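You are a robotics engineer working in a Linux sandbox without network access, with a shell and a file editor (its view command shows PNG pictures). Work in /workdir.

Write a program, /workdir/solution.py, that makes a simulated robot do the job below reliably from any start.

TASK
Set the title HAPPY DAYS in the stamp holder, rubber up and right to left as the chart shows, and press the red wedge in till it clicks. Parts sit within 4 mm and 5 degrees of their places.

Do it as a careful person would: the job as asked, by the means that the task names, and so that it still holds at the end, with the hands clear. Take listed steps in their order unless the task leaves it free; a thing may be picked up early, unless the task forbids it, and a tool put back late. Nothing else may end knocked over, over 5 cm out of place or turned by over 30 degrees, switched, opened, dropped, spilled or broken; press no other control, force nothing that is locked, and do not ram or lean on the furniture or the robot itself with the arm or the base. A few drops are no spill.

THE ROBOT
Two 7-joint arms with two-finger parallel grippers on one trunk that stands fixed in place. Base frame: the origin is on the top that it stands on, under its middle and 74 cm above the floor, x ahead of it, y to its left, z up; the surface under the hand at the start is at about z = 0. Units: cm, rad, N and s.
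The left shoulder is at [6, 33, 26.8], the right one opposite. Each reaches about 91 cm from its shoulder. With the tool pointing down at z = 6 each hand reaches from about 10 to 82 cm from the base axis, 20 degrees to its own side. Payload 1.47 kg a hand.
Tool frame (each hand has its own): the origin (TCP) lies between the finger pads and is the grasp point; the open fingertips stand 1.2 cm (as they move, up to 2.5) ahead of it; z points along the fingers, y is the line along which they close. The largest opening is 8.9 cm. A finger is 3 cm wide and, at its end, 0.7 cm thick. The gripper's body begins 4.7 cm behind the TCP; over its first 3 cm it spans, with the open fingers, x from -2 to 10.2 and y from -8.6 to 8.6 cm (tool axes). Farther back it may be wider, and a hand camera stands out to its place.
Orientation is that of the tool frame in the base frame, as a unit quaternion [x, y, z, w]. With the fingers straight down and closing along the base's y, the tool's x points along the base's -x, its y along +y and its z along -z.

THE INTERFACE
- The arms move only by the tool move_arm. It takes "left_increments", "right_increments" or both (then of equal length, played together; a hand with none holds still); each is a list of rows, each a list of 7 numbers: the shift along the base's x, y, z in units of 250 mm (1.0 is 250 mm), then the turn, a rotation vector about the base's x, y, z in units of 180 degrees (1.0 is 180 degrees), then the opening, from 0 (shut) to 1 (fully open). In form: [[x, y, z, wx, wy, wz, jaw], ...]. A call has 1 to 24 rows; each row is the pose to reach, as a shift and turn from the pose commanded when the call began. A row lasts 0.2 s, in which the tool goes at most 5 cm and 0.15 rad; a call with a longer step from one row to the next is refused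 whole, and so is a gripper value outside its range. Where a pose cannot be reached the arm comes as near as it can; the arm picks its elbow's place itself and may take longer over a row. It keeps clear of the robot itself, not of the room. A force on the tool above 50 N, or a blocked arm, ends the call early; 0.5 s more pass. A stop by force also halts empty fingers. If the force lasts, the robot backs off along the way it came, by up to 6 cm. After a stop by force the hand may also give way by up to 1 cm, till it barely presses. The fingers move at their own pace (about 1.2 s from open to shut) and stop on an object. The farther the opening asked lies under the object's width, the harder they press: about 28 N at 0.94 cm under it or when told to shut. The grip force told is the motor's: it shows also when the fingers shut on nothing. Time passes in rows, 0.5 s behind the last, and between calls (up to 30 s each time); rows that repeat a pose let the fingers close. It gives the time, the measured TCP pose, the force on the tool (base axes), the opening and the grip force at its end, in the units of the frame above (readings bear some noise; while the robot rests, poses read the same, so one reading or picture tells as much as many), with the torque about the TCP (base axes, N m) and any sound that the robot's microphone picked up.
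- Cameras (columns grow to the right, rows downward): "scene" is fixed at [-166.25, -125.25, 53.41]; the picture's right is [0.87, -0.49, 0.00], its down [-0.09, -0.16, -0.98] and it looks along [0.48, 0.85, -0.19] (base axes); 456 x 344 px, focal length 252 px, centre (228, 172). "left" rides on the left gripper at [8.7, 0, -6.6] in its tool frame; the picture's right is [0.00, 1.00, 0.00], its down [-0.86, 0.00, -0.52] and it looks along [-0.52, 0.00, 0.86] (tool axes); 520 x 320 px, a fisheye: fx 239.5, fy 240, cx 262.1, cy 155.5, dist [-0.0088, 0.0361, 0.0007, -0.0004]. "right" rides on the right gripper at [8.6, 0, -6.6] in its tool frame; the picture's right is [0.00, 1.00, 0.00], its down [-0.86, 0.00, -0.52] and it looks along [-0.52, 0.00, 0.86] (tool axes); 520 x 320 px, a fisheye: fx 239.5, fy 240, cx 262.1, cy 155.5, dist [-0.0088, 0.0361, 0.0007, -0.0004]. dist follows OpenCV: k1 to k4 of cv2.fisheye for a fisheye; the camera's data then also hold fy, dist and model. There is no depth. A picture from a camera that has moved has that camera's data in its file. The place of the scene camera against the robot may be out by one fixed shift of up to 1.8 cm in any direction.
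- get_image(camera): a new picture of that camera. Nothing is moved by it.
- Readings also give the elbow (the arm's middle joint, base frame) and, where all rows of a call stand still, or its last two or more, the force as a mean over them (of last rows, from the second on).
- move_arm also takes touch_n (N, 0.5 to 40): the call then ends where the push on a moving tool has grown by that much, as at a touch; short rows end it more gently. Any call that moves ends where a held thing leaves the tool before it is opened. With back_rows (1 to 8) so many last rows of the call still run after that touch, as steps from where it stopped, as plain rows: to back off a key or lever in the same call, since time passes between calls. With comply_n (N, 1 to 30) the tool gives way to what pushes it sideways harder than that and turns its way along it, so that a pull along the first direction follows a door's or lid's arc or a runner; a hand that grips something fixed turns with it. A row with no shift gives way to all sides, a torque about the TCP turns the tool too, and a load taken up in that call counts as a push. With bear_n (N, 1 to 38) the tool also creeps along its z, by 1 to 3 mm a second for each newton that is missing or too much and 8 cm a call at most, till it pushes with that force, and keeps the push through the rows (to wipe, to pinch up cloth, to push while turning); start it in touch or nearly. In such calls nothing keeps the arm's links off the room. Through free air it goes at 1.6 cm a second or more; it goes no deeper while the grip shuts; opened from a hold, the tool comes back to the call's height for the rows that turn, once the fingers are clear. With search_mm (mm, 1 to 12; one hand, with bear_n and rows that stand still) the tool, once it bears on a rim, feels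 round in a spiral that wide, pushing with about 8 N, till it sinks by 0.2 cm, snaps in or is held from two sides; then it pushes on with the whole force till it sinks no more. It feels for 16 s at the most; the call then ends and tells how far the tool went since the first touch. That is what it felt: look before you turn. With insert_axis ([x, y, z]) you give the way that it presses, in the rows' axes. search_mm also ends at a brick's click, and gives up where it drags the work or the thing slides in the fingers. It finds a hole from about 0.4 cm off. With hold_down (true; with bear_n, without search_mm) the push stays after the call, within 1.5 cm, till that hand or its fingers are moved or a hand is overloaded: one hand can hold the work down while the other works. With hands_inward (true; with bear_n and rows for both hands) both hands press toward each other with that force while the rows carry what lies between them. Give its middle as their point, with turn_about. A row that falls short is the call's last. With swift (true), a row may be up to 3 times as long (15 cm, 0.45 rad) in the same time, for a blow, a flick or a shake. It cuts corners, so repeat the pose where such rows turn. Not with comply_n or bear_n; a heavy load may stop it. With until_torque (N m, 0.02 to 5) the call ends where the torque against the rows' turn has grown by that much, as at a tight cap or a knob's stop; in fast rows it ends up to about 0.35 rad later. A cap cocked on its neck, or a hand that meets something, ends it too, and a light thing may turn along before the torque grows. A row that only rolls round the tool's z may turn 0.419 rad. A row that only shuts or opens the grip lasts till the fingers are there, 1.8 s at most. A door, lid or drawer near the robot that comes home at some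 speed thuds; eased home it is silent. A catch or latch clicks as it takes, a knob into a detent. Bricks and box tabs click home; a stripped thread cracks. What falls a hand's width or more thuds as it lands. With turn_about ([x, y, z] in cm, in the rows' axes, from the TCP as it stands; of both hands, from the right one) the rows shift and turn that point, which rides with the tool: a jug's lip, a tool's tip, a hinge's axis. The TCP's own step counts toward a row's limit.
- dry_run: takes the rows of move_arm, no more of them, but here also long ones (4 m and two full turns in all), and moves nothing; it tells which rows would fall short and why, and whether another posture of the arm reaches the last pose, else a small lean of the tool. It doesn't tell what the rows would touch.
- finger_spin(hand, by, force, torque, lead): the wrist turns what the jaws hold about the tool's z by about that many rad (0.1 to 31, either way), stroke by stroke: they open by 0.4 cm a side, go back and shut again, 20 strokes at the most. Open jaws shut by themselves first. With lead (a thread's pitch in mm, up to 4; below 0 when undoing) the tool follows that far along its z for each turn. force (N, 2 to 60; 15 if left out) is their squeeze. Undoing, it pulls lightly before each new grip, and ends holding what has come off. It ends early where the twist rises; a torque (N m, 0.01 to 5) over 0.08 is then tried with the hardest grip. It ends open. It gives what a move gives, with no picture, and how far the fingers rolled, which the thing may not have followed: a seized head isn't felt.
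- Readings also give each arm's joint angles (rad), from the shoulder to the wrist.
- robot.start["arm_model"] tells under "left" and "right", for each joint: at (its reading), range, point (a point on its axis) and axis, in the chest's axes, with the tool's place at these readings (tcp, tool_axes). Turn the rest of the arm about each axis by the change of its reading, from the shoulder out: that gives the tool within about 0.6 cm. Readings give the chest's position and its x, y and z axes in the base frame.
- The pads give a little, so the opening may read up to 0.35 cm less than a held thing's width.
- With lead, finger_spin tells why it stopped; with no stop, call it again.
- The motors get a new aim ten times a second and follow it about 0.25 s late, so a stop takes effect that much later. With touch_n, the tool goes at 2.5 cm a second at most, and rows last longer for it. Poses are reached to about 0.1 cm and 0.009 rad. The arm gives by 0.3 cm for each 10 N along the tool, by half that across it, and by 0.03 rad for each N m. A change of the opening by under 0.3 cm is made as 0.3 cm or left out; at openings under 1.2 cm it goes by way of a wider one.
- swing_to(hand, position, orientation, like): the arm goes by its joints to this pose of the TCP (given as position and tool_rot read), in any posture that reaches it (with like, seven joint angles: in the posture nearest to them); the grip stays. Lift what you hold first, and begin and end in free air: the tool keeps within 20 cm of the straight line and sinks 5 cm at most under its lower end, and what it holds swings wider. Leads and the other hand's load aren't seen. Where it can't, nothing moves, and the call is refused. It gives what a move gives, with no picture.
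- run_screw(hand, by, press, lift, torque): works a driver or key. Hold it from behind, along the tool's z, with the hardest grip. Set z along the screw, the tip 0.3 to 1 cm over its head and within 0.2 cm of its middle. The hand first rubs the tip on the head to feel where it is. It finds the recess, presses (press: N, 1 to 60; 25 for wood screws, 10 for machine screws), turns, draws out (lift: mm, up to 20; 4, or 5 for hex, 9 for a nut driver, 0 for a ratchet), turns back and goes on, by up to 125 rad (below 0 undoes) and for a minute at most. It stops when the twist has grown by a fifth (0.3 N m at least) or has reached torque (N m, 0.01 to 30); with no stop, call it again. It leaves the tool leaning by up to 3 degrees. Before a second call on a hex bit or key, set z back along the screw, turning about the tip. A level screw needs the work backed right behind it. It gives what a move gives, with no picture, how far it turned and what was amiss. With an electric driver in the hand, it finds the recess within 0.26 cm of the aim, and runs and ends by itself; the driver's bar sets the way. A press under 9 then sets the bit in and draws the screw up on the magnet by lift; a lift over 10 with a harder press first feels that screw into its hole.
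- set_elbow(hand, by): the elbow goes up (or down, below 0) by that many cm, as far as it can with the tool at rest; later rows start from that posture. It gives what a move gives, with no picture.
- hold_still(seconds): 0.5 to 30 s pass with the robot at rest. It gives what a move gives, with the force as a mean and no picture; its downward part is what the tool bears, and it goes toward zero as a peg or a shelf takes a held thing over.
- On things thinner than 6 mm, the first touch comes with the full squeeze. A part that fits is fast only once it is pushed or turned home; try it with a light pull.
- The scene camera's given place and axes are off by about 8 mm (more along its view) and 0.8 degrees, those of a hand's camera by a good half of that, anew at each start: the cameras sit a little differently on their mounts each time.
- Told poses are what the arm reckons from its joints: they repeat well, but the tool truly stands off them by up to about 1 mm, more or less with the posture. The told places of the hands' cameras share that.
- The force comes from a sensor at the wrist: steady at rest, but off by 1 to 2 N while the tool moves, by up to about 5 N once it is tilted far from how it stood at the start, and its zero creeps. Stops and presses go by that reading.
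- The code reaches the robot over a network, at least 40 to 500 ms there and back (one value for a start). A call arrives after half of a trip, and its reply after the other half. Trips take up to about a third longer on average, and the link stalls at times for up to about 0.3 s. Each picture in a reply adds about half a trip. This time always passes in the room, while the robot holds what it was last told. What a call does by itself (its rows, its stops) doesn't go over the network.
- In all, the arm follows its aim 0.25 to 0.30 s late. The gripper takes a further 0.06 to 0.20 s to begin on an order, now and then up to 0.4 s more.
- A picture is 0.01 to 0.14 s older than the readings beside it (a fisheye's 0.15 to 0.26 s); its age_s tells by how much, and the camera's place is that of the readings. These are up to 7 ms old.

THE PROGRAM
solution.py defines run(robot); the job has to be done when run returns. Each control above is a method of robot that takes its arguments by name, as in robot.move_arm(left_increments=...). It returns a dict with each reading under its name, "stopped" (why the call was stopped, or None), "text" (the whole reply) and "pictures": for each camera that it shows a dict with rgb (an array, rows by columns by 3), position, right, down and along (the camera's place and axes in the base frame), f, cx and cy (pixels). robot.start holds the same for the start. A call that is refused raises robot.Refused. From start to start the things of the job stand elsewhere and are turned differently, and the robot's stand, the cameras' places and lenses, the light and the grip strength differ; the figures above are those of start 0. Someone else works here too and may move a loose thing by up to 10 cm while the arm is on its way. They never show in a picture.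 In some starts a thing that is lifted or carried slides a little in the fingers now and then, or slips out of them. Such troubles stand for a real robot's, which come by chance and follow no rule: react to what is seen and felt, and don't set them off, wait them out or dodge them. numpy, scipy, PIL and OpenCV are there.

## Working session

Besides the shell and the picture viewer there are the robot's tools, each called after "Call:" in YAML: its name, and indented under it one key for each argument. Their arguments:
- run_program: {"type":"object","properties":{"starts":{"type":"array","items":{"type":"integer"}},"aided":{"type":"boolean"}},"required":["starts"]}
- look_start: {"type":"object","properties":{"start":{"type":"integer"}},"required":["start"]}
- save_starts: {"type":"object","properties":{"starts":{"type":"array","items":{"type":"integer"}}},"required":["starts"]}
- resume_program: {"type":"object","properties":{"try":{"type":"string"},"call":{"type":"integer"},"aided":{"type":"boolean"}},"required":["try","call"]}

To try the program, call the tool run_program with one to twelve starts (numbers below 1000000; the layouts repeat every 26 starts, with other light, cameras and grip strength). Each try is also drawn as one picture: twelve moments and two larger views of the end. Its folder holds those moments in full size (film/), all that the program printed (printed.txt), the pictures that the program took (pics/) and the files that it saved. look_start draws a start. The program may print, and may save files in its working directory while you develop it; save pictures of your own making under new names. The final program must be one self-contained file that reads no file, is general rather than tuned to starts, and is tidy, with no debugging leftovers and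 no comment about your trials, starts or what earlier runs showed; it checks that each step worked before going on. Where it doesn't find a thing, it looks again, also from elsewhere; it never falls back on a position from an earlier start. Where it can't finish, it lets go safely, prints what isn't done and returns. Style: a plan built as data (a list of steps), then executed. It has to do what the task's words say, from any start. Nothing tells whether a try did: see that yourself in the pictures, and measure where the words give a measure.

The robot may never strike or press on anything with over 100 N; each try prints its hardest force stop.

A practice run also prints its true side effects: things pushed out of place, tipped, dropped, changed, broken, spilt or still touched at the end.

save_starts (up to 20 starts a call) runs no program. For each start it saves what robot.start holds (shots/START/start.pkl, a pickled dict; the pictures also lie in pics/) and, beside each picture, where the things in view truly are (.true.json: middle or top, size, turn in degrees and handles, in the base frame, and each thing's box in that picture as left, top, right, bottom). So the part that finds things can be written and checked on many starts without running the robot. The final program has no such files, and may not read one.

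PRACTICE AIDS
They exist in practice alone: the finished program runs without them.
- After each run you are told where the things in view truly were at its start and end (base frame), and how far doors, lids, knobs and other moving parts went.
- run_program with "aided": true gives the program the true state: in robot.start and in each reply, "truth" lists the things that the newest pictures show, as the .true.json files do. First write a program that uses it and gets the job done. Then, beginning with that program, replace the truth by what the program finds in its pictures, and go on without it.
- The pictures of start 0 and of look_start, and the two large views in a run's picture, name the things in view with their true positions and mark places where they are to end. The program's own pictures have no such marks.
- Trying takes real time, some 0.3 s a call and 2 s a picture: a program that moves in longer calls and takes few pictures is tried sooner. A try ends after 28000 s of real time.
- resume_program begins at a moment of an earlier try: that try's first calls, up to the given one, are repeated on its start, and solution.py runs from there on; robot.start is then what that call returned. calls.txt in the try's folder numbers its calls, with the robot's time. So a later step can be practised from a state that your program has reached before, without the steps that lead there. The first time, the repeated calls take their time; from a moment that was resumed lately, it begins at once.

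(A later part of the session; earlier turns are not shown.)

```bash
cd /workdir && grep -B9 -A12 "PRINT Y: the arm was stopped" runs/016_start13/log.txt | cut -c1-270; echo; grep -B12 -A12 "PRINT H: something" runs/016_start9/log.txt | cut -c1-270; echo; grep -B14 -A2 "PRINT Y: no clear" runs/016_start10/log.txt | grep -v "^   \. " | cut -c1-270 | tail -5
```

```text
   . [440s #48] set_jaws l [27.32, -19.27, 12.07] F [0.0, -0.7, 0.0] w 3.57 q [1.2, 0.3, 0.0, 2.0, -0.2, 0.6, -2.5]  
   . [442s #48] travel l [29.5, -21.35, 8.54] F [-0.4, -0.5, 0.0] w 3.57 q [1.1, 0.4, 0.0, 2.1, -0.8, 0.3, -2.0]  
   . [442s #49] confirm ? 0.48
[442s #49] hover [-0.19  0.1   0.  ] -0.9 [('TRUE', 'letter y stamp', [0.13, -0.07, -0.0], -178, 90)]
   . [445s #49] glide l [29.31, -21.24, 4.51] F [-0.4, -0.6, 0.1] w 3.57 q [1.2, 0.5, -0.0, 2.1, -0.9, 0.2, -1.8]  
   . [446s #49] set_jaws l [29.3, -21.26, 4.53] F [-0.3, -0.5, 0.1] w 2.41 q [1.2, 0.5, -0.0, 2.1, -0.9, 0.2, -1.8]  
   . [448s #49] glide l [29.25, -21.26, 8.89] F [-0.3, -0.5, -0.3] w 2.41 q [1.1, 0.4, 0.1, 2.1, -0.8, 0.3, -2.0]  
   . [450s #49] travel l [26.03, 4.35, 21.04] F [-0.1, -0.8, -0.1] w 2.41 q [1.0, -0.4, 0.0, 2.5, 0.0, 1.1, -2.0]  
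   . [453s #49] travel l [26.02, 4.32, 20.96] F [-0.1, -0.7, -0.4] w 0.0 q [0.9, -0.4, 0.0, 2.5, 0.0, 1.1, -0.3] stopped (left hand): the held thing left the tool; the commanded pose is now the measured one thud
[453s #49] PRINT Y: the arm was stopped on its way
   . [457s #49] travel l [22.67, 13.56, 17.44] F [-0.2, -0.7, -0.2] w 0.0 q [0.7, -1.0, 0.0, 3.0, 0.2, 0.9, 2.6]  
   . [459s #49] set_jaws l [22.67, 13.56, 17.43] F [-0.2, -0.8, 0.0] w 8.87 q [0.7, -1.0, 0.0, 3.0, 0.2, 0.9, 2.6]  
   . [461s #50] travel l [28.16, 8.88, 20.45] F [-0.2, -0.6, 0.1] w 8.87 q [0.7, -0.5, 0.1, 2.6, 0.2, 1.0, 1.6]  
   . [463s #50] travel l [35.94, 4.27, 17.41] F [-0.2, -0.7, -0.2] w 8.87 q [0.7, 0.0, 0.0, 2.2, 0.2, 1.2, 0.6]  
   . [466s #51] travel l [22.57, -4.95, 17.44] F [-0.2, -0.3, 0.1] w 8.87 q [0.9, 0.0, 0.3, 2.2, -0.2, 1.2, -0.6]  
[466s #52] noted [('B', [32.48, 14.0, 3.05], -86, 1.0, 1, 1), ('?', [25.71, -2.84, 2.6], 155, 0.0, 1, 0)] [([0.48, -0.79], 'S', 0.58, 0.01)] []
   . [470s #52] travel l [23.95, -6.63, 12.34] F [-0.1, -0.4, -0.2] w 8.87 q [1.2, 0.2, -0.0, 2.2, -0.2, 1.0, -0.7]  
   . [472s #53] travel l [29.47, -4.61, 12.39] F [-0.2, -0.8, -0.2] w 8.87 q [1.0, 0.2, -0.0, 2.1, 0.1, 1.1, 0.4]  
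   . [475s #54] travel l [27.4, 0.93, 12.37] F [-0.2, -0.9, -0.1] w 8.87 q [0.9, -0.2, -0.0, 2.6, 0.4, 0.6, 1.8]  
[475s #55] noted [('Y', [25.74, -2.86, 2.6], 153, 0.0, 1, 1)] [([0.87, -0.87], 'Y', 0.91, 0.09)] []
[475s #55] PICK Y left [25.74 -2.86  2.6 ] w 3.3 open 4.5 pitch -12 goal [24.5 14.   2.6]
   . [479s #55] set_jaws l [27.41, 0.91, 12.37] F [-0.1, -0.7, -0.3] w 4.52 q [0.9, -0.2, -0.0, 2.6, 0.4, 0.6, 1.8]  

   . [128s #22] travel l [-0.06, 67.48, 26.78] F [0.1, -0.3, 0.3] w 2.95 q [-1.7, -0.4, 0.0, 2.3, -0.0, 1.2, 0.0]  
   . [130s #22] travel l [29.36, 59.19, 24.86] F [0.1, -0.3, 0.2] w 2.95 q [-0.8, -0.4, -0.0, 2.4, -0.0, 1.2, -0.5]  
   . [132s #22] travel l [41.07, 30.87, 22.9] F [0.1, -0.2, 0.2] w 2.95 q [0.1, -0.4, -0.0, 2.4, -0.0, 1.1, -1.0]  
   . [134s #22] travel l [26.02, 4.31, 21.04] F [0.2, -0.2, 0.2] w 2.95 q [0.9, -0.4, 0.0, 2.5, 0.0, 1.1, -1.4]  
   . [136s #22] travel l [17.44, -18.75, 7.41] F [0.2, -0.3, 0.3] w 2.95 q [1.4, 0.4, 0.0, 2.0, 0.0, 0.8, -1.4]  
   . [136s #23] confirm ? 0.53
[136s #23] hover [-0.04 -0.01  0.  ] -0.7 [('TRUE', 'letter a stamp', [-0.08, -0.01, -0.0], 0, 90)]
   . [138s #23] glide l [17.39, -18.61, 3.41] F [0.3, -0.1, 0.3] w 2.95 q [1.3, 0.5, 0.0, 2.0, -0.0, 0.7, -1.5]  
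   . [140s #23] set_jaws l [17.39, -18.61, 3.41] F [0.3, -0.1, 0.4] w 1.8 q [1.3, 0.5, 0.0, 2.0, -0.0, 0.7, -1.5]  
   . [141s #23] glide l [17.32, -18.63, 9.13] F [0.2, -0.2, 0.1] w 1.8 q [1.3, 0.4, 0.0, 2.0, -0.0, 0.8, -1.4]  
   . [142s #23] travel l [24.52, -15.02, 8.82] F [0.6, -0.1, -0.1] w 1.8 q [1.2, 0.3, 0.0, 2.0, 0.0, 0.8, -1.6]  
   . [144s #23] glide l [24.51, -14.98, 7.99] F [0.3, -0.1, 0.1] w 1.8 q [1.2, 0.3, 0.0, 2.0, 0.0, 0.7, -1.6] stopped in row 5 (left hand): the force on the tool changed by as much as was asked; the commanded pose now lies on the row's line, as far along as th 
[144s #23] PRINT H: something is in the way on the free place
   . [145s #23] glide l [24.58, -14.95, 12.05] F [0.2, -0.1, 0.2] w 1.8 q [1.2, 0.3, 0.0, 2.0, -0.0, 0.8, -1.6]  
   . [147s #23] travel l [38.51, -23.02, 8.78] F [0.1, -0.2, -0.2] w 1.8 q [1.0, 0.8, 0.0, 1.4, -0.0, 1.0, -1.8]  
   . [151s #23] glide l [38.55, -23.01, 4.79] F [0.2, -0.3, 0.6] w 1.8 q [1.0, 0.8, 0.0, 1.4, -0.0, 0.9, -1.8] stopped in row 16 (left hand): the force on the tool changed by as much as was asked; the commanded pose now lies on the row's line, as far along as t 
   . [152s #23] set_jaws l [38.55, -23.01, 4.79] F [0.2, -0.3, 0.4] w 3.2 q [1.0, 0.8, 0.0, 1.4, -0.0, 0.9, -1.8]  
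   . [154s #23] glide l [38.53, -23.07, 9.34] F [0.2, -0.3, 0.3] w 3.2 q [1.0, 0.7, 0.0, 1.4, -0.0, 1.0, -1.7]  
   . [158s #23] travel l [28.39, -13.6, 12.4] F [0.0, -0.6, 0.3] w 3.2 q [1.0, 0.3, -0.0, 2.0, 0.3, 0.9, 1.2]  
   . [159s #23] set_jaws l [28.43, -13.6, 12.42] F [0.0, -0.6, 0.3] w 8.84 q [1.0, 0.3, -0.0, 2.0, 0.3, 0.9, 1.2]  
   . [164s #24] travel l [21.87, -11.74, 12.41] F [0.2, 0.0, 0.3] w 8.84 q [1.1, 0.0, 0.2, 2.4, -0.2, 0.5, -2.6]  
   . [167s #25] travel l [22.26, -15.8, 12.95] F [0.3, -0.1, 0.0] w 8.84 q [1.2, 0.3, 0.1, 2.0, -0.1, 0.9, -1.5]  
[167s #26] noted [('H', [24.54, -12.97, 3.05], -86, 1.0, 1, 0)]  []
   . [172s #26] travel l [24.21, -8.8, 12.81] F [0.0, -0.3, 0.4] w 8.84 q [1.2, -0.0, -0.0, 2.5, 0.2, 0.5, 2.6]  
   . [177s #27] travel l [24.81, -17.15, 12.83] F [0.9, -0.2, -0.2] w 8.84 q [1.2, 0.5, 0.1, 1.6, -0.1, 1.3, -0.2]  

[385s #38] refused 17 True it found no way there; nothing moved [ 20.63 -34.98  17.  ] -160 [ 1.36  0.95  0.    0.79 -0.    1.41  1.72] left hand would fall short: row 5, 6 (row 5: the arm would meet the other arm; short by 0.8 cm and 0.0 rad; no clear posture reaches t
[385s #38] refused 21 False it found no way there; nothing moved [ 20.63 -34.98  21.  ] -160 [ 1.36  1.02  0.    0.54 -0.    1.58  1.72] left hand would fall short: row 4, 5 (row 4: the arm would meet the other arm; short by 1.5 cm and 0.017 rad; no clear posture reache
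[391s #38] refused 21 True it found no way there; nothing moved [ 20.63 -34.98  21.  ] -160 [ 1.36  1.02  0.    0.54 -0.    1.58  1.72] left hand would fall short: row 4, 5 (row 4: the arm would meet the other arm; short by 1.8 cm and 0.017 rad; no clear posture reaches
[391s #38] PRINT Y: no clear way for the arm
[391s #38] PICK Y right [ 20.63 -34.98   3.05] w 1.8 open 3.0 pitch -22 goal [ 31.6 -35.9   3. ]
```

```bash
cd /workdir && grep -h lowered runs/016_start*/log.txt | awk '{s=$4; p=$6; if (s>0.2||p>0.9||p<-0.9) print}' ; for r in runs/016_start*; do grep -B3 -A3 -E "lowered (0\.[7-9]|[1-9])" $r/log.txt | cut -c1-200 | sed "s/^/${r#runs/016_} /" | grep -v travel | head -9; done
```

```text
[260s #35] lowered 1.15 push -1.6 at 30.53
[105s #15] lowered 1.1 push 0.1 at 25.54
[597s #57] lowered 1.1 push -0.6 at 25.56
[308s #34] lowered 1.12 push -0.1 at 30.51
[277s #30] lowered 1.08 push -0.1 at 25.57
[312s #38] lowered 0.33 push -0.1 at 30.53
[475s #57] lowered 0.21 push -0.1 at 30.51
[251s #36] lowered 1.11 push -0.2 at 30.59
[658s #77] lowered 0.22 push -0.1 at 30.5
start0    . [254s #35] force r [30.61, -15.88, 11.82] F [0.4, 0.0, -0.4] w 2.39 q [0.6, -0.4, 0.0, 2.8, -0.0, 0.8, -1.0]  
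start0    . [258s #35] glide r [30.54, -15.82, 8.04] F [-0.2, 0.0, 0.1] w 2.39 q [0.6, -0.3, 0.0, 2.8, -0.0, 0.6, -1.0] stopped in row 17 (right hand): the force on the tool changed by as much as was asked; 
start0    . [260s #35] force r [30.53, -15.81, 8.01] F [-1.2, 0.0, 2.2] w 2.39 q [0.6, -0.3, 0.0, 2.8, -0.0, 0.6, -1.0]  
start0 [260s #35] lowered 1.15 push -1.6 at 30.53
start0    . [260s #35] glide r [30.48, -15.88, 8.15] F [0.5, -0.1, -0.3] w 2.39 q [0.6, -0.3, 0.0, 2.8, 0.0, 0.6, -1.0]  
start0    . [263s #35] glide r [30.49, -15.86, 6.96] F [0.7, 0.2, 0.5] w 2.39 q [0.6, -0.3, 0.0, 2.8, 0.0, 0.6, -1.0] stopped in row 7 (right hand): the force on the tool changed by as much as was asked; the
start0    . [264s #35] force r [30.49, -15.86, 6.96] F [0.6, 0.1, 0.4] w 2.39 q [0.6, -0.3, 0.0, 2.8, 0.0, 0.6, -1.0]  
start10    . [99s #15] force r [25.53, -9.34, 11.8] F [-0.5, 0.0, -0.5] w 2.41 q [0.9, -0.4, 0.0, 2.8, 0.0, 0.8, -0.7]  
start10    . [103s #15] glide r [25.52, -9.4, 7.99] F [-0.3, 0.3, -0.1] w 2.41 q [0.9, -0.3, 0.0, 2.8, 0.0, 0.6, -0.7] stopped in row 18 (right hand): the force on the tool changed by as much as was asked; th
start10    . [105s #15] force r [25.54, -9.4, 7.89] F [-0.4, -0.1, -0.2] w 2.41 q [0.9, -0.3, 0.0, 2.8, -0.0, 0.6, -0.7]  
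start10 [105s #15] lowered 1.1 push 0.1 at 25.54
start10    . [106s #15] glide r [25.56, -9.3, 11.79] F [-0.6, 0.0, -0.3] w 2.41 q [0.9, -0.4, 0.0, 2.8, 0.0, 0.8, -0.7]  
start10 [106s #16] held [ 0.   -0.   -0.15] 2.5 1.27 [('TRUE', 'letter h stamp', [0.03, 0.1, 0.0], 0, 0)]
start10    . [108s #16] glide r [25.34, -9.41, 11.76] F [-0.2, -0.1, -0.5] w 2.41 q [0.9, -0.4, 0.0, 2.8, 0.0, 0.8, -0.7]  
start10 --
start10    . [592s #57] force l [25.57, 6.8, 11.83] F [0.1, -0.1, -0.5] w 2.41 q [0.8, -0.3, 0.1, 2.7, 0.0, 0.7, 2.5]  
start13    . [302s #34] force r [30.47, -0.43, 11.8] F [0.2, -0.3, 0.0] w 2.41 q [1.0, -0.0, -0.0, 2.4, -0.0, 0.7, -0.6]  
start13    . [307s #34] glide r [30.54, -0.41, 8.01] F [0.1, 0.0, -0.1] w 2.41 q [0.9, 0.1, -0.0, 2.5, 0.0, 0.6, -0.6] stopped in row 18 (right hand): the force on the tool changed by as much as was asked; th
start13    . [308s #34] force r [30.51, -0.39, 7.88] F [0.1, -0.4, 0.3] w 2.41 q [0.9, 0.1, -0.0, 2.5, 0.0, 0.6, -0.6]  
start13 [308s #34] lowered 1.12 push -0.1 at 30.51
start13    . [309s #34] glide r [30.59, -0.47, 11.84] F [0.2, -0.2, 0.1] w 2.41 q [0.9, -0.0, -0.0, 2.4, -0.0, 0.8, -0.6]  
start13 [309s #35] held [ 0.   -0.    0.08] -1.4 1.14 [('TRUE', 'star stamp', [0.03, -0.11, 0.04], 0, 1)]
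start13    . [311s #35] glide r [30.34, -0.49, 11.81] F [0.2, -0.1, 0.1] w 2.41 q [0.9, -0.0, -0.0, 2.4, -0.0, 0.7, -0.6]  
start17    . [271s #30] force r [25.58, -0.48, 11.76] F [0.2, 0.0, 0.2] w 2.4 q [1.0, -0.1, 0.0, 2.5, 0.0, 0.7, -0.5]  
start17    . [276s #30] glide r [25.57, -0.39, 7.97] F [0.3, -0.2, 0.1] w 2.4 q [1.0, -0.0, 0.0, 2.6, -0.0, 0.6, -0.5] stopped in row 19 (right hand): the force on the tool changed by as much as was asked; th
start17    . [277s #30] force r [25.57, -0.38, 7.84] F [0.1, 0.2, 0.2] w 2.4 q [1.0, -0.0, 0.0, 2.6, -0.0, 0.6, -0.5]  
start17 [277s #30] lowered 1.08 push -0.1 at 25.57
start17    . [279s #30] glide r [25.6, -0.47, 11.73] F [0.2, 0.1, 0.0] w 2.4 q [1.0, -0.1, 0.0, 2.5, 0.0, 0.7, -0.6]  
start17 [279s #31] held [0.   0.   0.09] -0.8 1.17 [('TRUE', 'star stamp', [0.01, -0.03, 0.06], 0, 0)]
start17    . [281s #31] glide r [25.49, -0.47, 11.71] F [0.3, -0.2, -0.3] w 2.4 q [1.0, -0.1, 0.0, 2.5, 0.0, 0.7, -0.6]  
start9    . [245s #36] force l [30.58, -0.88, 11.82] F [0.2, -0.2, 0.1] w 2.39 q [1.0, -0.0, -0.0, 2.4, -0.0, 0.8, 2.5]  
start9    . [249s #36] glide l [30.59, -0.9, 8.0] F [0.3, -0.2, -0.1] w 2.39 q [1.0, 0.1, -0.0, 2.4, 0.0, 0.6, 2.5] stopped in row 18 (left hand): the force on the tool changed by as much as was asked; the c
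start9    . [251s #36] force l [30.59, -0.83, 7.89] F [0.0, -0.1, -0.2] w 2.39 q [1.0, 0.1, -0.0, 2.4, 0.0, 0.6, 2.5]  
start9 [251s #36] lowered 1.11 push -0.2 at 30.59
start9    . [252s #36] glide l [30.58, -0.83, 11.83] F [0.4, -0.4, -0.1] w 2.39 q [1.0, -0.0, -0.0, 2.4, 0.0, 0.8, 2.5]  
start9 [252s #37] held [0.   0.   0.09] -0.3 1.12 [('TRUE', 'letter p stamp', [-0.06, -0.17, -0.04], 0, 0)]
start9    . [253s #37] glide l [30.36, -0.83, 11.82] F [0.2, -0.3, -0.2] w 2.39 q [1.0, -0.0, -0.0, 2.4, -0.0, 0.8, 2.5]  
```

```bash
cd /workdir && grep -v "^   \. " runs/016_start9/log.txt | head -22 | cut -c1-620; cat src/e_scene.py
```

```text
[0s #-1] STEP find the holder and the parts
[47s #11] bench [('wedge', [36.8, 27.0, 3.0], 1), ('A', [28.7, 23.3, 3.0], 1), ('H', [32.6, 24.5, 3.0], 1), ('V', [25.6, 30.0, 3.0], 1), ('Y', [33.4, 34.7, 3.0], 1), ('B', [32.6, 19.0, 3.0], 1), ('*', [36.8, 15.7, 3.0], 1), ('S', [23.2, -21.3, 3.0], 1), ('O', [32.5, -24.0, 3.0], 1), ('P', [32.5, -18.4, 3.0], 1), ('P', [22.4, 16.4, 3.0], 1), ('Y', [19.3, -29.7, 1.6], 1), ('D', [34.7, -12.5, 3.0], 1), ('R', [39.5, -16.0, 3.0], 1), ('?', [17.4, -18.5, 1.2], 1)] [30.56  3.04] Counter({'A': 1})
[47s #11] STEP set H as number 1
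[69s #13] noted [('wedge', [36.7, 26.85, 2.95], 147, 1.0, 1, 0), ('A', [28.64, 23.28, 3.05], -177, 1.0, 1, 1), ('H', [32.56, 24.45, 3.05], -86, 1.0, 1, 1)] [([-0.69, 0.0], 'H', 0.0, 0.0)] [0.98, 0.73, 0.54, 0.58, 0.45]
[69s #13] PICK H right [32.56 24.45  3.05] w 1.8 open 3.0 pitch 0 goal [ 24.5 -13.    3. ]
[76s #14] hover [-0.02 -0.05  0.  ] 0.2 [('TRUE', 'letter h stamp', [-0.04, 0.1, -0.05], 0, 0)]
[85s #15] held [ 0.   -0.    0.02] 3.4 1.11 [('TRUE', 'letter h stamp', [-0.05, 0.04, -0.0], 0, 1)]
[99s #17] noted []  []
[108s #20] noted [('?', [17.42, -18.68, 1.2], 110, -0.0, 1, 1)] [([-0.88, 0.0], 'H', 0.0, 0.0)] []
[115s #22] noted []  []
[115s #22] PICK ? left [ 17.42 -18.68   1.2 ] w 1.8 open 3.0 pitch 0 goal [ 24.5 -15.    2.6]
[136s #23] hover [-0.04 -0.01  0.  ] -0.7 [('TRUE', 'letter a stamp', [-0.08, -0.01, -0.0], 0, 90)]
[144s #23] PRINT H: something is in the way on the free place
[167s #26] noted [('H', [24.54, -12.97, 3.05], -86, 1.0, 1, 0)]  []
[177s #28] noted [('H', [24.52, -13.0, 3.05], -86, 1.0, 1, 1)]  []
[177s #28] PICK H left [ 24.52 -13.     3.05] w 2.4 open 3.6 pitch 0 goal [30.5 -5.2  4.2]
[183s #29] hover [0.04 0.07 0.  ] 0.2 [('TRUE', 'letter h stamp', [-0.06, -0.06, -0.05], 0, 0)]
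[189s #30] held [ 0.   -0.   -0.03] -0.1 1.07 [('TRUE', 'letter h stamp', [0.0, -0.1, -0.1], 0, 0)]
[198s #30] lowered 0.06 push 0.0 at 30.55
[204s #31] after [0.05 0.03 0.  ] [('TRUE', 'letter h stamp', [-0.05, -0.09, 0.0], 0, 0)]
[204s #31] STEP set A as number 2
[204s #31] PICK A left [28.66 23.29  3.05] w 2.4 open 3.6 pitch 0 goal [30.6 -3.4  4.2]

# ------------------------------------------------------ finding the stamps

LEVELS = (0.0, MAT_Z)


def letter_tracks(views, within):
    """Sightings (view, letter, pose, score) of upright stamps, grouped by stamp."""
    def gap(a, b):
        return min(np.linalg.norm(slid_to(a[0], a[2], z)[:3, 3] - slid_to(b[0], b[2], z)[:3, 3])
                   for z in np.add(LEVELS, STAMP[2] / 2))

    tracks = []
    seen = [(view, *hit) for view in views for hit in spot_letters(view, MAT_Z + STAMP[2] - 0.4)]
    for hit in sorted(seen, key=lambda hit: -hit[3]):
        same = [track for track in tracks if track[0][1] == hit[1] and gap(track[0], hit) < within]
        if not same:
            tracks.append([hit])
        elif all(hit[0] is not other[0] for other in same[0]):
            same[0].append(hit)
    return tracks


def fit_mounts(views):
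    """How each camera truly sits on its hand, from stamps seen from many sides; None if too few show."""
    tracks = [track for track in letter_tracks(views, 1.7) if len(track) >= 3]
    levels = np.add(LEVELS, STAMP[2] / 2 + FACE_Z)
    places = np.array([track[0][2][:3, 3] + FACE_Z * UP for track in tracks])
    seen = []
    for view in views:
        hits = [(k, hit[2][:3, 3] + FACE_Z * UP) for k, track in enumerate(tracks) for hit in track if hit[0] is view]
        if hits:
            seen.append((view, [k for k, _ in hits], view.project(np.array([p for _, p in hits]))))
    if any(sum(len(ks) >= 2 for view, ks, _ in seen if view.hand == hand) < 4 for hand in HANDS):
        return None

    def mounts(x):
        return {hand: pose(m[:3], rotvec(np.radians(m[3:]))) for hand, m in zip(HANDS, x[:12].reshape(2, 6))}

    def misses(x, heights, firm):
        mount, at = mounts(x), x[12:].reshape(-1, 3)
        off = [(view.project(at[ks], view.told @ mount[view.hand]) - pixels).ravel() / 0.5 for view, ks, pixels in seen]
        return np.concatenate(off + [x[:12] / 0.7, (at[:, 2] - heights) / firm])

    x = solve(lambda x: misses(x, levels[1], 1.0), np.r_[np.zeros(12), places.ravel()])
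    heights = levels[np.abs(x[14::3, None] - levels).argmin(1)]
    x = solve(lambda x: misses(x, heights, 0.04), x)
    LAST['x']=x; LAST['res']=misses(x, heights, 0.04); LAST['tracks']=tracks  #DEV
    return mounts(x)


# ---------------------------------------------------- finding the fixtures

@lru_cache(maxsize=None)
def fixture_edges(name):
    if name == "board":
        return Edges(box_lines((-41.8, -16.3, -1), (41.8, 16.3, 0), top_only=True), 2.0)
    lines = [line for box in FIXTURES[name] for line in box_lines(*box, top_only=True)]
    if name == "chart":
        frame, half = CHART_CARD
        lines += [(*apply(frame, line[:2]), UP, UP) for line in box_lines(-half, half, top_only=True)]
    return Edges(lines, 0.6)


def find_fixtures(views):
    """Poses of the board and of what stands on it, from where the green mat shows; None if one is missing."""
    plan = Plan((-5, -75), (75, 75), 0.2)
    ground = plan.at(MAT_Z)
    green, count = np.zeros((2, *ground.shape[:2]), np.float32)
    for view in views:
        seen = view.sees(ground) & (np.linalg.norm(plan.xy - view.eye[:2], axis=2) < 1.5 * view.eye[2])
        green += seen * view.sample(view.green, ground)
        count += seen
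    green /= np.maximum(count, 1)
    patches = ndimage.label(cv2.morphologyEx(green, cv2.MORPH_OPEN, plan.disc(1.0)) > 0.5)[0]
    sizes = np.bincount(patches.ravel(), minlength=2)[1:]
    if sizes.max() * plan.step ** 2 < 1000:
        return None
    box = cv2.boxPoints(cv2.minAreaRect(plan.xy[patches == 1 + sizes.argmax()].astype(np.float32)))
    side = max(box[1] - box[0], box[2] - box[1], key=np.linalg.norm)
    board = pose((*box.mean(0), MAT_Z), turn("z", heading(-side * np.sign(side[1]))))

    def fitted(name, start):
        return comb(lambda p: fixture_edges(name).score(views, p), start, 0.8, 0.2, (-1.0, 0.0, 1.0))

    found = {"board": fitted("board", board)[0]}
    local = Plan(*FIXTURES["board"][0], plan.step)
    places = apply(found["board"], local.at(0))
    covered = 1 - ndimage.map_coordinates(green, np.moveaxis((places[..., :2] - plan.low) / plan.step, -1, 0), order=1)
    for name in ("holder", "chart", "stand"):
        inner = np.round(np.ptp(np.reshape(FIXTURES[name], (-1, 3)), axis=0)[:2] / plan.step).astype(int) | 1
        sums = [ndimage.uniform_filter(covered, size, mode="constant", cval=0.7) * size.prod() for size in (inner, inner + 12)]
        contrast = sums[0] / inner.prod() - (sums[1] - sums[0]) / ((inner + 12).prod() - inner.prod())
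        fits = [fitted(name, pose(places[peak], found["board"][:3, :3])) for peak in local.peaks(contrast, 0.7 * contrast.max(), 3)[:4]]
        if not fits:
            return None
        found[name] = max(fits, key=lambda fit: fit[1])[0]
    return found


# ------------------------------------------------------- finding the parts

ATTITUDES = (np.eye(3), turn("x", 90), turn("y", 90))
LINE_YAWS = np.arange(0, 180, 10)
HALF_TURN, END_FOR_END = pose(rot=turn("z", 180)), pose(rot=turn("x", 180))


def floors(fixtures, point):
    """The heights on which something near a point may rest."""
    def inside(name, half):
        return float((half - np.abs(apply(inv(fixtures[name]), point)[:2])).min())

    on_board = inside("board", FIXTURES["board"][0][1][:2])
    levels = [(0.0, on_board < 1.5), (MAT_Z, on_board > -1.5), (FLOOR_Z, inside("holder", CHANNEL_HALF) > -1.2),
              (MAT_Z + 0.4, inside("stand", (2, 1.8)) > -0.5)]
    return [z for z, near in levels if near]


def resting(size, point, rot, floor):
    return pose((point[0], point[1], floor + np.abs(rot[2]) @ size / 2), rot)


def nearest_views(views, point, most):
    ball = point + corners((-1, -1, -0.7), (1, 1, 0.7))
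    return sorted((view for view in views if view.sees(ball).mean() > 0.8), key=lambda view: np.linalg.norm(view.eye - point))[:most]


def stamp_score(views, letter, t):
    """A score for poses near t from a stamp's rubber and edges."""
    sights, near = RUBBER.sights(views, t), nearest_views(views, t[:3, 3], 4)
    return lambda poses: RUBBER.score(sights, letter, poses) + 0.6 * STAMP_EDGES.score(near, poses)


def way_round(views, letter, t):
    """Of t and its half turn, the pose that the letter fits better, and whether it does so clearly."""
    score, ways = partial(RUBBER.score, RUBBER.sights(views, t), letter), (t, t @ HALF_TURN)
    fits = [polish(score, way, flat_moves(0.04, 2))[1] for way in ways]
    return ways[np.argmax(fits)], np.ptp(fits) > 0.015


def read_stamp(views, t):
    """The letter that best explains a block's face: (match, lead over the next letter, letter, pose)."""
    sights, readings = RUBBER.sights(views, t), []
    for way in (t, t @ HALF_TURN):
        poses = nudged(way, lattice(*[(-0.12, 0, 0.12)] * 2, [0], [0], [0], [0]))
        readings += [(float(RUBBER.score(sights, letter, poses).max()), letter, way) for letter in LETTERS]
    match, letter, way = max(readings, key=lambda reading: reading[0])
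    return match, match - max(reading[0] for reading in readings if reading[1] != letter), letter, way


def upright_stamps(views, fixtures):
    found = []
    for track in letter_tracks(views, 0.9):
        view, letter, t, _ = track[0]
        starts = [slid_to(view, t, floor + STAMP[2] / 2) for floor in floors(fixtures, t[:3, 3])]
        t = best(polish(stamp_score(views, letter, start), start, flat_moves(0.06, 3), 4) for start in starts)[0]
        outline = STAMP_EDGES.score(nearest_views(views, t[:3, 3] + UP, 4), t[None])[0]
        if outline < 0.22:
            continue
        match, _, letter, t = read_stamp(views, t)
        if match > 0.68 and match + outline > 1.05:
            t, clear = way_round(views, letter, t)
            found.append((match + outline, Part(letter, t, checked=clear)))
    return thinned(found)


def overlaps(part, solids, by=0.22):
    core = apply(part.pose, lattice(*[np.linspace(-1, 1, 6)] * 3) * (part.size / 2 - by))
    return distances(core, solids, 0.5).min() < 0


def thinned(scored, kept=()):
    """Parts by falling score, without those that would overlap a better or a kept one."""
    parts = list(kept)
    for _, part in sorted(scored, key=lambda pair: -pair[0]):
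        if not overlaps(part, [other.solid for other in parts]):
            parts.append(part)
    return parts[len(kept):]


def laid_out(views, fixtures, plan, height, layer):
    """Points at a height over what they would rest on, and a layer of the pictures there as a mean over the views."""
    on_board = (np.abs(apply(inv(fixtures["board"]), plan.at(0))[..., :2]) < FIXTURES["board"][0][1][:2]).all(2)
    in_holder = (np.abs(apply(inv(fixtures["holder"]), plan.at(0))[..., :2]) < CHANNEL_HALF + 0.4).all(2)
    points = plan.at(height + np.where(in_holder, FLOOR_Z, MAT_Z * on_board))
    total, count = 0.0, 1e-4
    for view in views:
        reach = np.linalg.norm(points - view.eye, axis=2).astype(np.float32)
        weight = (view.sees(points) & (reach < 1.8 * view.eye[2])) / reach ** 2
        total, count = total + weight * layer(view, points), count + weight
    return points, total / count


def leaning(score, t):
    """A resting pose, or a tilted one near it where that scores clearly better; with its score."""
    free, value = polish(score, t, free_moves(0.08, 4), 10)
    tilted = (t[2, :3] @ free[2, :3]) < np.cos(np.radians(6))
    return best([(t, score(t[None])[0]), (free, tilted * value / 1.15)])


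def block_score(views, poses):
    """How much each pose looks like a stamp's block: edges where it has them, and no mat or metal inside."""
    inside = carry(poses, corners(-0.3 * STAMP, 0.3 * STAMP))
    wooden = np.mean([view.sample(view.warm, inside) for view in views], axis=(0, 2))
    return STAMP_EDGES.score(views, poses) * np.minimum(1, 1.15 * wooden)


def stands_out(score, t):
    """What a score loses when the pose slides along the level axis of its own that costs least."""
    slides = [sign * 0.7 * t[:3, axis] for axis in np.argsort(np.abs(t[2, :3]))[:2] for sign in (1, -1)]
    return score(t[None])[0] - score(np.array([shifted(t, by) for by in slides])).reshape(2, 2).mean(1).max()


def blotchiness(views, t):
    """How much the brightness varies over the plainer half of a block's upper face."""
    top = np.abs(t[2, :3]).argmax()
    face = lattice(*[[np.sign(t[2, k]) / 2] if k == top else np.linspace(-0.34, 0.34, 7) for k in range(3)]) * STAMP
    halves = [face] if top == 2 else [face[sign * face[:, 2] > 0.2] for sign in (1, -1)]
    return min(np.median([np.log(view.sample(view.red, apply(t, half)) + 8).std() for view in views]) for half in halves)


def end_pinkness(views, t):
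    """How much redder, against yellow, a block's rubber end is than its wood."""
    end = apply(t, lattice((-0.5, 0, 0.5), (-0.8, -0.4, 0, 0.4, 0.8), [FACE_Z]))
    top = t[2, :3] * (np.abs(t[2, :3]) @ STAMP / 2)
    wood = apply(t, top + lattice([0], [0], (-0.9, -0.6, -0.3, 0.0, 0.3, 0.6, 0.9)))
    total, count = 0.0, 15.0
    for view, weight, _ in RUBBER.sights(views, t):
        hue = [np.median(np.log(view.sample(view.smooth, at) + 3) @ (1, -2, 1)) for at in (end, wood)]
        total, count = total + weight * np.clip((hue[0] - hue[1] - 0.06) / 0.12, -1, 1), count + weight
    return total / count


def fallen_stamp(views, t):
    """A block as a part: its rubber end by colour and print, its letter where that can be read."""
    ends = (t, t @ END_FOR_END)
    pink = [end_pinkness(views, end) for end in ends]
    t = ends[np.argmax(pink)]
    match, lead, letter, way = read_stamp(views, t)
    LAST.setdefault('read',[]).append((np.round(pink,2).tolist(),letter,round(match,2),round(lead,2)))  #DEV
    if match > 0.75 and lead > 0.04:
        return Part(letter, way)
    return Part("?", t, np.ptp(pink) > 0.6)


def line_strengths(view, points):
    """How strongly a view shows a line through each point of a plan, for each of LINE_YAWS."""
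    image = np.log(view.sample(view.smooth, points) + 8)
    gx, gy = (cv2.Scharr(image, -1, *order) / 32 for order in ((0, 1), (1, 0)))
    even, odd = (gy * gy - gx * gx).sum(2), -2 * (gx * gy).sum(2)
    twice = np.radians(2 * LINE_YAWS, dtype=np.float32)[:, None, None]
    strength = np.sqrt(np.maximum(even * np.cos(twice) + odd * np.sin(twice) - 0.7 * np.hypot(even, odd), 0))
    return strength / (strength + 0.06)


def block_guesses(views, fixtures, plan):
    """Poses at which the outline of a block's upper face shows, with wood inside: (strength, pose)."""
    span = np.arange(-2.4, 2.41, plan.step)
    for rot in ATTITUDES:
        size = np.abs(rot) @ STAMP
        points, lines = laid_out(views, fixtures, plan, size[2], line_strengths)
        wooden = laid_out(views, fixtures, plan, size[2], lambda view, at: view.sample(view.warm, at))[1]
        outlines = np.ones_like(lines)
        for (k, yaw), axis in itertools.product(enumerate(LINE_YAWS), (0, 1)):
            off = np.abs(lattice(span, span) @ turn("z", yaw)[:2, :2]) - size[:2] / 2
            sides = ((off[:, axis] < -0.1) * np.maximum(plan.step - np.abs(off[:, 1 - axis]), 0)).reshape(len(span), -1)
            outlines[k] *= cv2.filter2D(lines[(k + axis * len(lines) // 2) % len(lines)], -1, sides / sides.sum())
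        strength = np.sqrt(outlines.max(0).clip(0)) * cv2.blur(wooden, plan.disc(1.5).shape) ** 2
        for peak in plan.peaks(strength, 0.2, 0.7):
            yaw = LINE_YAWS[outlines[:, peak[0], peak[1]].argmax()]
            yield strength[peak], pose(points[peak] - size[2] / 2 * UP, turn("z", yaw) @ rot)


def fallen_stamps(views, fixtures, known, plan):
    """Blocks of a stamp's size besides the known parts."""
    solids, found = fixture_solids(fixtures) + [part.solid for part in known], []
    guesses = [(g, t) for g, t in sorted(block_guesses(views, fixtures, plan), key=lambda guess: -guess[0])
               if not overlaps(Part("?", t), solids, 0.4)]
    for n, (g, t) in enumerate(guesses[:30]):
        near = nearest_views(views, t[:3, 3], 4)
        if len(near) >= 2:
            score = partial(block_score, near)
            t, value = comb(score, t, 0.3, 0.15, (-6.0, 0.0, 6.0))
            LAST.setdefault('fall',[]).append((t,value,stands_out(score, t),blotchiness(near,t),g,n))  #DEV
            if value > 0.3 and stands_out(score, t) > 0.08 + 2 * max(0.01, blotchiness(near, t) - 0.02):
                found.append((value, fallen_stamp(views, leaning(score, t)[0])))
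    return thinned([(value, part) for value, part in found if not overlaps(part, solids)])


def wedge_score(views):
    return lambda poses: WEDGE_EDGES.red_outline(views, poses) + WEDGE_EDGES.score(views, poses)


def wedge_top_score(view, poses):
    top = carry(poses, lattice((-0.3, 0.3), (-0.8, 0, 0.8), [WEDGE[2] / 2]))
    return WEDGE_TOP.score([view], poses) * view.sample(view.crimson, top).mean(1)


def find_wedge(views, fixtures, plan):
    """The wedge in a list, or an empty list."""
    points, hints = laid_out(views, fixtures, plan, 1.2, lambda view, at: cv2.blur(view.sample(view.crimson, at), plan.disc(1.0).shape))
    hints[(np.abs(apply(inv(fixtures["holder"]), points)[..., :2] - (-10.6, 0)) < (1.1, 2.6)).all(2)] = 0
    rots, fits = [way for rot in ATTITUDES for way in (rot, rot @ END_FOR_END[:3, :3])], []
    for peak in plan.peaks(hints, 0.4, 2.0)[:3]:
        near = nearest_views(views, points[peak], 4)
        if len(near) >= 2:
            score = wedge_score(near)
            for rot, floor in itertools.product(rots, floors(fixtures, points[peak])):
                start = resting(WEDGE, points[peak], rot, floor)
                fits.append(leaning(score, comb(score, start, 1.0, 0.25, np.arange(0, 180, 12), 3)[0]))
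    fits = [fit for fit in fits if not overlaps(Part("wedge", fit[0]), fixture_solids(fixtures))]
    t, value = best(fits)
    LAST['wedge']=[round(float(f[1]),2) for f in fits]  #DEV
    if value < 0.7:
        return []
    rival = max([fit[1] for fit in fits if fit[0][:3, 2] @ t[:3, 2] < 0.7], default=0)
    return [Part("wedge", t, value - rival > 0.03)]


def confirmed(view, part):
    """The pose of a resting part if one view shows it about where it is thought to be, else None."""
    lettered = part.upright and part.name in OUTLINES
    if lettered:
        sights = RUBBER.sights([view], part.pose)
        score, least = partial(RUBBER.score, sights, part.name), 0.78
    elif part.name == "wedge":
        score, least = (partial(wedge_top_score, view), 0.3) if part.upright else (wedge_score([view]), 0.7)
    else:
        score, least = partial(block_score, [view]), 0.25
    t, value = comb(score, part.pose, 0.45, 0.15, (-6.0, 0.0, 6.0))
    log("confirm", part.name, round(value, 2), quiet=True)  #DEV
    if value < least or lettered and read_stamp([view], t)[2] != part.name:
        return None
    return t


def held_pose(view, part):
    """Where a part sits between the fingers, given that it can only have sunk and swivelled there."""
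    t = part.pose
    if part.name == "wedge":
        score = wedge_score([view])
    else:
        sights = RUBBER.sights([view], t, masked=False)

        def score(poses):
            return RUBBER.score(sights, part.name, poses) + 0.7 * STAMP_EDGES.score([view], poses)

    across = view.tool[:3, 1]
    twists = np.array([(*-UP, 0, 0, 0), (*across, 0, 0, 0), (0, 0, 0, *np.radians(across))])
    poses = nudged(t, lattice(np.arange(-0.6, 1.3, 0.08), (-0.1, 0, 0.1), np.arange(-30, 31, 5)) @ twists)
    near, far = (polish(score, start, twists * [[0.06], [0.04], [2]]) for start in (t, poses[score(poses).argmax()]))
    t, value = far if far[1] > near[1] + 0.1 else near
    return shifted(t, across * (across @ (part.at - t[:3, 3]))), value
```

```bash
cd /workdir && cat src/d_view.py | sed -n 1,400p
```

```text
# ---------------------------------------------------------------- pictures

class View:
    """One picture of a hand camera, with the place that it was taken from."""

    def __init__(self, picture, hand, tool, opening, mount=None):
        self.hand, self.tool, self.opening = hand, tool, opening
        self.rgb = np.asarray(picture["rgb"], np.float32)
        self.focal = np.array([picture["f"], picture.get("fy", picture["f"])], np.float32)
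        self.centre = np.array([picture["cx"], picture["cy"]], np.float32)
        self.dist = [float(k) for k in picture["dist"]] if picture.get("model") == "fisheye" else None
        axes = np.array([picture["right"], picture["down"], picture["along"]]).T
        self.told = pose(picture["position"], Rotation.from_matrix(axes).as_matrix())
        self.screens = []
        self.remount(mount)

    def remount(self, mount):
        """Use a correction of the camera's told place, and mask the gripper out."""
        self.camera = self.told if mount is None else self.told @ mount
        self.eye = self.camera[:3, 3]
        hidden = np.zeros(self.rgb.shape[:2], np.uint8)
        for low, high in finger_boxes(self.opening):
            outline = cv2.convexHull(self.project(apply(self.tool, corners(low, high))))
            cv2.fillConvexPoly(hidden, np.round(outline).astype(np.int32), 1)
        grow = 25 if mount is None else 5
        hidden = cv2.dilate(hidden, np.ones((grow, grow), np.uint8))
        hidden[-16:] = 1
        if self.dist:
            rows, cols = np.indices(hidden.shape)
            hidden[np.hypot(cols - self.centre[0], rows - self.centre[1]) > 1.06 * self.focal[0]] = 1
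        self.clear = 1 - hidden.astype(np.float32)

    def project(self, points, camera=None):
        camera = self.camera if camera is None else camera
        local = ((points - camera[:3, 3]) @ camera[:3, :3]).astype(np.float32)
        if self.dist is None:
            scale = 1 / np.maximum(local[..., 2], 1e-3)
        else:
            radius = np.sqrt(local[..., 0] ** 2 + local[..., 1] ** 2) + 1e-9
            angle = np.arctan2(radius, local[..., 2])
            a2, k = angle * angle, self.dist
            scale = angle * (1 + a2 * (k[0] + a2 * (k[1] + a2 * (k[2] + a2 * k[3])))) / radius
            scale = np.where(angle < 1.5, scale, 9 / radius)
        return local[..., :2] * scale[..., None] * self.focal + self.centre

    def sample(self, image, points):
        pixels = self.project(points)
        flat = pixels.reshape(-1, pixels.shape[-2], 2)
        return cv2.remap(image, flat, None, cv2.INTER_LINEAR).reshape(pixels.shape[:-1] + image.shape[2:])

    def sees(self, points):
        seen = self.sample(self.clear, points) > 0.99
        for frame, half in self.screens:
            seen &= ~pierced(self.eye, points, frame, half)
        return seen

    def zoom(self, point, direction):
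        """Pixels for each cm along a direction at a point."""
        ends = self.project(np.array([point - 0.5 * direction, point + 0.5 * direction]))
        return float(np.linalg.norm(ends[1] - ends[0])) + 1e-6

    @cached_property
    def red(self):
        return cv2.GaussianBlur(self.rgb[..., 0], (0, 0), 0.6)

    @cached_property
    def smooth(self):
        return cv2.GaussianBlur(self.rgb, (0, 0), 0.8)

    @cached_property
    def green(self):
        """1 where the mat shows, 0 elsewhere."""
        r, g, _ = cv2.split(self.smooth)
        return np.clip((g - r) / (g + r + 10) * 12, 0, 1)

    @cached_property
    def crimson(self):
        """1 on the red of the wedge and of the holder's end."""
        r, g, b = cv2.split(self.smooth)
        return np.clip(((r + b - 2 * g) / (r + g + 10) - 0.12) / 0.16, 0, 1) * (r > 1.1 * b)

    @cached_property
    def warm(self):
        """1 on wood and rubber, 0 on the mat and on grey or white things."""
        r, g, b = cv2.split(self.smooth)
        return np.clip((r - np.minimum(g, b)) / (r + 10) * 8, 0, 1) * (1 - self.green)

    @cached_property
    def slopes(self):
        """Products of the colour gradients (xx, xy, yy), without the mat's grid lines."""
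        opened = cv2.morphologyEx(self.smooth, cv2.MORPH_OPEN, np.ones((5, 5), np.uint8))
        mat = cv2.erode(self.green, np.ones((3, 3), np.uint8))[..., None]
        image = np.sqrt(self.smooth + mat * (opened - self.smooth) + 4)
        level = cv2.blur(image, (7, 7)).mean(2, keepdims=True) * (1 + 2 * mat)
        gx, gy = (cv2.Scharr(image, -1, *order) / (16 * level) for order in ((1, 0), (0, 1)))
        return np.dstack([(gx * gx).sum(2), (gx * gy).sum(2), (gy * gy).sum(2)])


class Plan:
    """A level grid over the bench onto which pictures are laid; rows go along x, columns along y."""

    def __init__(self, low, high, step):
        self.low, self.step = np.array(low[:2], float), step
        self.xy = np.stack(np.meshgrid(np.arange(low[0], high[0], step), np.arange(low[1], high[1], step),
                                       indexing="ij"), -1)

    def at(self, z):
        return np.dstack([self.xy, np.broadcast_to(z, self.xy.shape[:2])])

    def disc(self, cm):
        size = 2 * int(round(cm / self.step / 2)) + 1
        return cv2.getStructuringElement(cv2.MORPH_ELLIPSE, (size, size))

    def peaks(self, values, least, apart):
        found = np.argwhere((values >= cv2.dilate(values, self.disc(2 * apart))) & (values > least))
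        return [tuple(p) for p in found[np.argsort(-values[tuple(found.T)])]]


class Edges:
    """Sample points on straight edges of a shape, each with the normals of its two faces."""

    def __init__(self, lines, spacing):
        rows = [(a + (b - a) * (k + 0.5) / n, unit(b - a), first, second)
                for a, b, first, second in np.array(lines, float)
                for n in [max(3, int(np.linalg.norm(b - a) / spacing))] for k in range(n)]
        self.points, self.tangents, self.first, self.second = np.array(rows).transpose(1, 0, 2)

    def traces(self, views, poses):
        """For each view: the samples' pixels, their normals in the picture, weights and faces in sight."""
        points, ahead = carry(poses, self.points), carry(poses, self.points + 0.2 * self.tangents)
        for view in views:
            eye = np.einsum("kji,kj->ki", poses[:, :3, :3], view.eye - poses[:, :3, 3])
            faces = sum((eye @ side.T > (self.points * side).sum(1)).astype(np.int8) for side in (self.first, self.second))
            pixels = view.project(points)
            run = view.project(ahead) - pixels
            length = np.sqrt(run[..., 0] ** 2 + run[..., 1] ** 2) + 1e-6
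            weight = length * (cv2.remap(view.clear, pixels, None, cv2.INTER_LINEAR) > 0.99)
            yield view, pixels, np.dstack([run[..., 1] / length, -run[..., 0] / length]), weight, faces

    def score(self, views, poses):
        """The mean strength (0 to 1) of the picture's edges along these, for each pose."""
        total, count = np.zeros(len(poses)), np.full(len(poses), 1e-6)
        for view, pixels, normals, weight, faces in self.traces(views, poses):
            nx, ny = normals[..., 0], normals[..., 1]
            xx, xy, yy = cv2.split(cv2.remap(view.slopes, pixels, None, cv2.INTER_LINEAR))
            across = np.sqrt(np.maximum(xx * nx * nx + 2 * xy * nx * ny + yy * ny * ny, 0))
            strength = np.maximum(across - np.sqrt(np.maximum(xx + yy - across ** 2, 0)), 0)
            total += (weight * (faces > 0) * strength / (strength + 0.15)).sum(1)
            count += (weight * (faces > 0)).sum(1)
        return total / count

    def red_outline(self, views, poses, width=1.5):
        """How far (0 to 1) the picture is red just inside the shape's outline and not outside it."""
        total, count = np.zeros(len(poses)), np.full(len(poses), 1e-6)
        for view, pixels, normals, weight, faces in self.traces(views, poses):
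            middle = view.project(poses[:, None, :3, 3])
            out = np.float32(width) * normals * np.sign(((pixels - middle) * normals).sum(2, keepdims=True))
            inner, outer = (cv2.remap(view.crimson, at, None, cv2.INTER_LINEAR) for at in (pixels - out, pixels + out))
            total += (weight * (faces == 1) * (inner - outer)).sum(1)
            count += (weight * (faces == 1)).sum(1)
        return total / count


def box_lines(low, high, top_only=False):
    """The edges of a box as (start, end, normal, normal)."""
    lines, ends, axes = [], np.array([low, high], float), np.eye(3)
    for along, (a, b) in enumerate(((1, 2), (0, 2), (0, 1))):
        for side_a, side_b in itertools.product((0, 1), repeat=2):
            if not top_only or (b == 2 and side_b):
                line = ends.copy()
                line[:, a], line[:, b] = ends[side_a, a], ends[side_b, b]
                lines.append((*line, axes[a] * (2 * side_a - 1), axes[b] * (2 * side_b - 1)))
    return lines


def prism_lines(profile, half):
    """The edges of a prism along y over an anticlockwise profile of (x, z) corners."""
    ring = np.insert(np.array(profile, float), 1, 0, axis=1)
    ahead, across = np.roll(ring, -1, 0), np.array([0.0, 1.0, 0.0])
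    normals = unit(np.cross(across, ahead - ring))
    return ([(a - half * across, a + half * across, n, m) for a, n, m in zip(ring, normals, np.roll(normals, 1, 0))]
            + [(a + s * half * across, b + s * half * across, n, s * across) for a, b, n in zip(ring, ahead, normals) for s in (-1, 1)])


STAMP_EDGES = Edges(box_lines(-STAMP / 2, (0.9, 1.2, 1.52)), 0.45)
WEDGE_EDGES = Edges(prism_lines(WEDGE_PROFILE, 1.13), 0.3)
WEDGE_TOP = Edges(box_lines((-0.55, -1.13, 0), (0.55, 1.13, 1.6), top_only=True), 0.2)


# ----------------------------------------------------------------- letters

LETTERS = list(OUTLINES)
INK_PX = 40


@lru_cache(maxsize=None)
def ink(letter):
    """The inked part of a rubber face on a canvas 4 cm square; rows go along x, columns along y."""
    canvas = np.zeros((16 * INK_PX, 16 * INK_PX), np.uint8)
    loops = [np.array(loop.split(), float).reshape(-1, 2)[:, ::-1] / 100 for loop in OUTLINES[letter].split("/")]
    cv2.fillPoly(canvas, [np.round((loop + 2) * 4 * INK_PX - 0.5).astype(np.int32) for loop in loops], 1)
    return cv2.resize(canvas.astype(np.float32), None, fx=0.25, fy=0.25, interpolation=cv2.INTER_AREA)


def ink_at(letter, xy, blur):
    soft = ndimage.gaussian_filter(ink(letter), np.multiply(blur, INK_PX))
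    return ndimage.map_coordinates(soft, np.moveaxis((xy + 2) * INK_PX - 0.5, -1, 0), order=1)


class Rubber:
    """A stamp's lettered face, compared with pictures by correlation."""

    def __init__(self):
        self.points = lattice(np.arange(-0.75, 0.76, 0.1), np.arange(-1.05, 1.06, 0.1), [FACE_Z])
        self.shading = np.linalg.qr(self.points)[0]

    def plain(self, values):
        return unit(values - values @ self.shading @ self.shading.T)

    @lru_cache(maxsize=None)
    def template(self, letter, blur):
        return self.plain(-ink_at(letter, self.points[:, :2], blur))

    def sight(self, view, t, masked):
        """How a view shows the face of a stamp at t: (view, weight, blur), or None."""
        middle = apply(t, FACE_Z * UP)
        if unit(view.eye - middle) @ t[:3, 2] < 0.3 or masked and view.sees(apply(t, self.points)).mean() < 0.95:
            return None
        zoom = np.array([view.zoom(middle, t[:3, k]) for k in (0, 1)])
        if zoom.min() < 3.0:
            return None
        return view, float(zoom.prod()), tuple(np.round(np.hypot(1.0 / zoom, 0.03) * 50) / 50)

    def sights(self, views, t, masked=True):
        found = filter(None, (self.sight(view, t, masked) for view in views))
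        return sorted(found, key=lambda sight: -sight[1])[:4]

    def score(self, sights, letter, poses):
        points = carry(poses, self.points)
        total = sum(weight * self.plain(view.sample(view.red, points)) @ self.template(letter, blur)
                    for view, weight, blur in sights)
        return total / sum(sight[1] for sight in sights) if sights else np.zeros(len(poses))


RUBBER = Rubber()
BANK_STEP, BANK_HALF, BANK_YAWS = 0.125, 11, np.arange(0, 360, 10)


@lru_cache(maxsize=None)
def letter_bank():
    """Every letter at every turn as filters for a plan, with the face's outline at each turn."""
    span = np.arange(-BANK_HALF, BANK_HALF + 1) * BANK_STEP
    local = np.array([lattice(span, span) @ turn("z", yaw)[:2, :2] for yaw in BANK_YAWS])
    inside = (np.abs(local) < (0.78, 1.08)).all(2).astype(np.float32)
    filters = np.array([-ink_at(letter, local, (0.11, 0.11)) * inside for letter in LETTERS])
    filters -= inside * filters.sum(2, keepdims=True) / inside.sum(1, keepdims=True)
    return unit(filters).astype(np.float32), inside


def rubbery(sight, letter, t):
    """Whether a face has the colours of dark ink on pink rubber, unlike wood, shadow or red print."""
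    view, _, blur = sight
    colours, shade = view.sample(view.smooth, apply(t, RUBBER.points)) + 1, RUBBER.template(letter, blur)
    pad = np.log(colours[shade >= np.percentile(shade, 70)].mean(0))
    dark = np.log(colours[shade <= np.percentile(shade, 15)].mean(0))
    drop = pad - dark
    return bool(pad @ (1, -2, 1) > -0.02 and dark @ (1, -2, 1) > 0.1 and drop[0] > max(0.2, 0.72 * drop[1]))


def spot_letters(view, height):
    """Rubber faces that look up in one view, taken to lie at a height: (letter, pose, score)."""
    reach = min(1.25 * (view.eye[2] - height), 34.0)
    plan = Plan(view.eye - reach, view.eye + reach, BANK_STEP)
    pixels = view.project(plan.at(height))
    r, g, _ = cv2.split(cv2.remap(view.smooth, pixels, None, cv2.INTER_LINEAR))
    red = cv2.remap(view.red, pixels, None, cv2.INTER_LINEAR)
    usable = cv2.erode(cv2.remap(view.clear, pixels, None, cv2.INTER_LINEAR), plan.disc(1.5)) > 0.99
    strokes = 1 - (r + 4) / (cv2.morphologyEx(r, cv2.MORPH_CLOSE, plan.disc(1.2)) + 4)
    strokes = cv2.GaussianBlur(strokes * (r > 0.85 * g), (0, 0), 0.45 / BANK_STEP)
    usable &= cv2.GaussianBlur(r - 1.04 * g, (0, 0), 0.4 / BANK_STEP) > 0
    filters, inside = letter_bank()
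    slack, side, found = 4, 2 * BANK_HALF + 1, []
    padded = np.pad(red, BANK_HALF + slack, mode="edge")
    for i, j in plan.peaks(strokes * usable, 0.07, 0.9)[:70]:
        window = padded[i:i + side + 2 * slack, j:j + side + 2 * slack]
        cuts = np.lib.stride_tricks.sliding_window_view(window - window.mean(), (side, side)).reshape(-1, side * side).T
        spread = inside @ cuts ** 2 - (inside @ cuts) ** 2 / inside.sum(1, keepdims=True)
        match = filters @ cuts / np.sqrt(np.maximum(spread, 1.0))
        letter, yaw, cut = np.unravel_index(np.argmax(match), match.shape)
        if match[letter, yaw, cut] > 0.72:
            xy = plan.xy[i, j] + (np.array(divmod(cut, 2 * slack + 1)) - slack) * BANK_STEP
            t = pose((*xy, height - FACE_Z), turn("z", BANK_YAWS[yaw]))
            sights = RUBBER.sights([view], t)
            if sights:
                t, value = polish(lambda p: RUBBER.score(sights, LETTERS[letter], p), t, flat_moves(0.06, 4), 3)
                if value > 0.78 and rubbery(sights[0], LETTERS[letter], t):
                    found.append((LETTERS[letter], t, value))
    return found


def slid_to(view, t, z):
    """The stamp's pose with its middle at height z and its face on the same line of sight."""
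    face = t[:3, 3] + FACE_Z * UP
    return shifted(t, (face - view.eye) * (z - t[2, 3]) / (face[2] - view.eye[2]))
```

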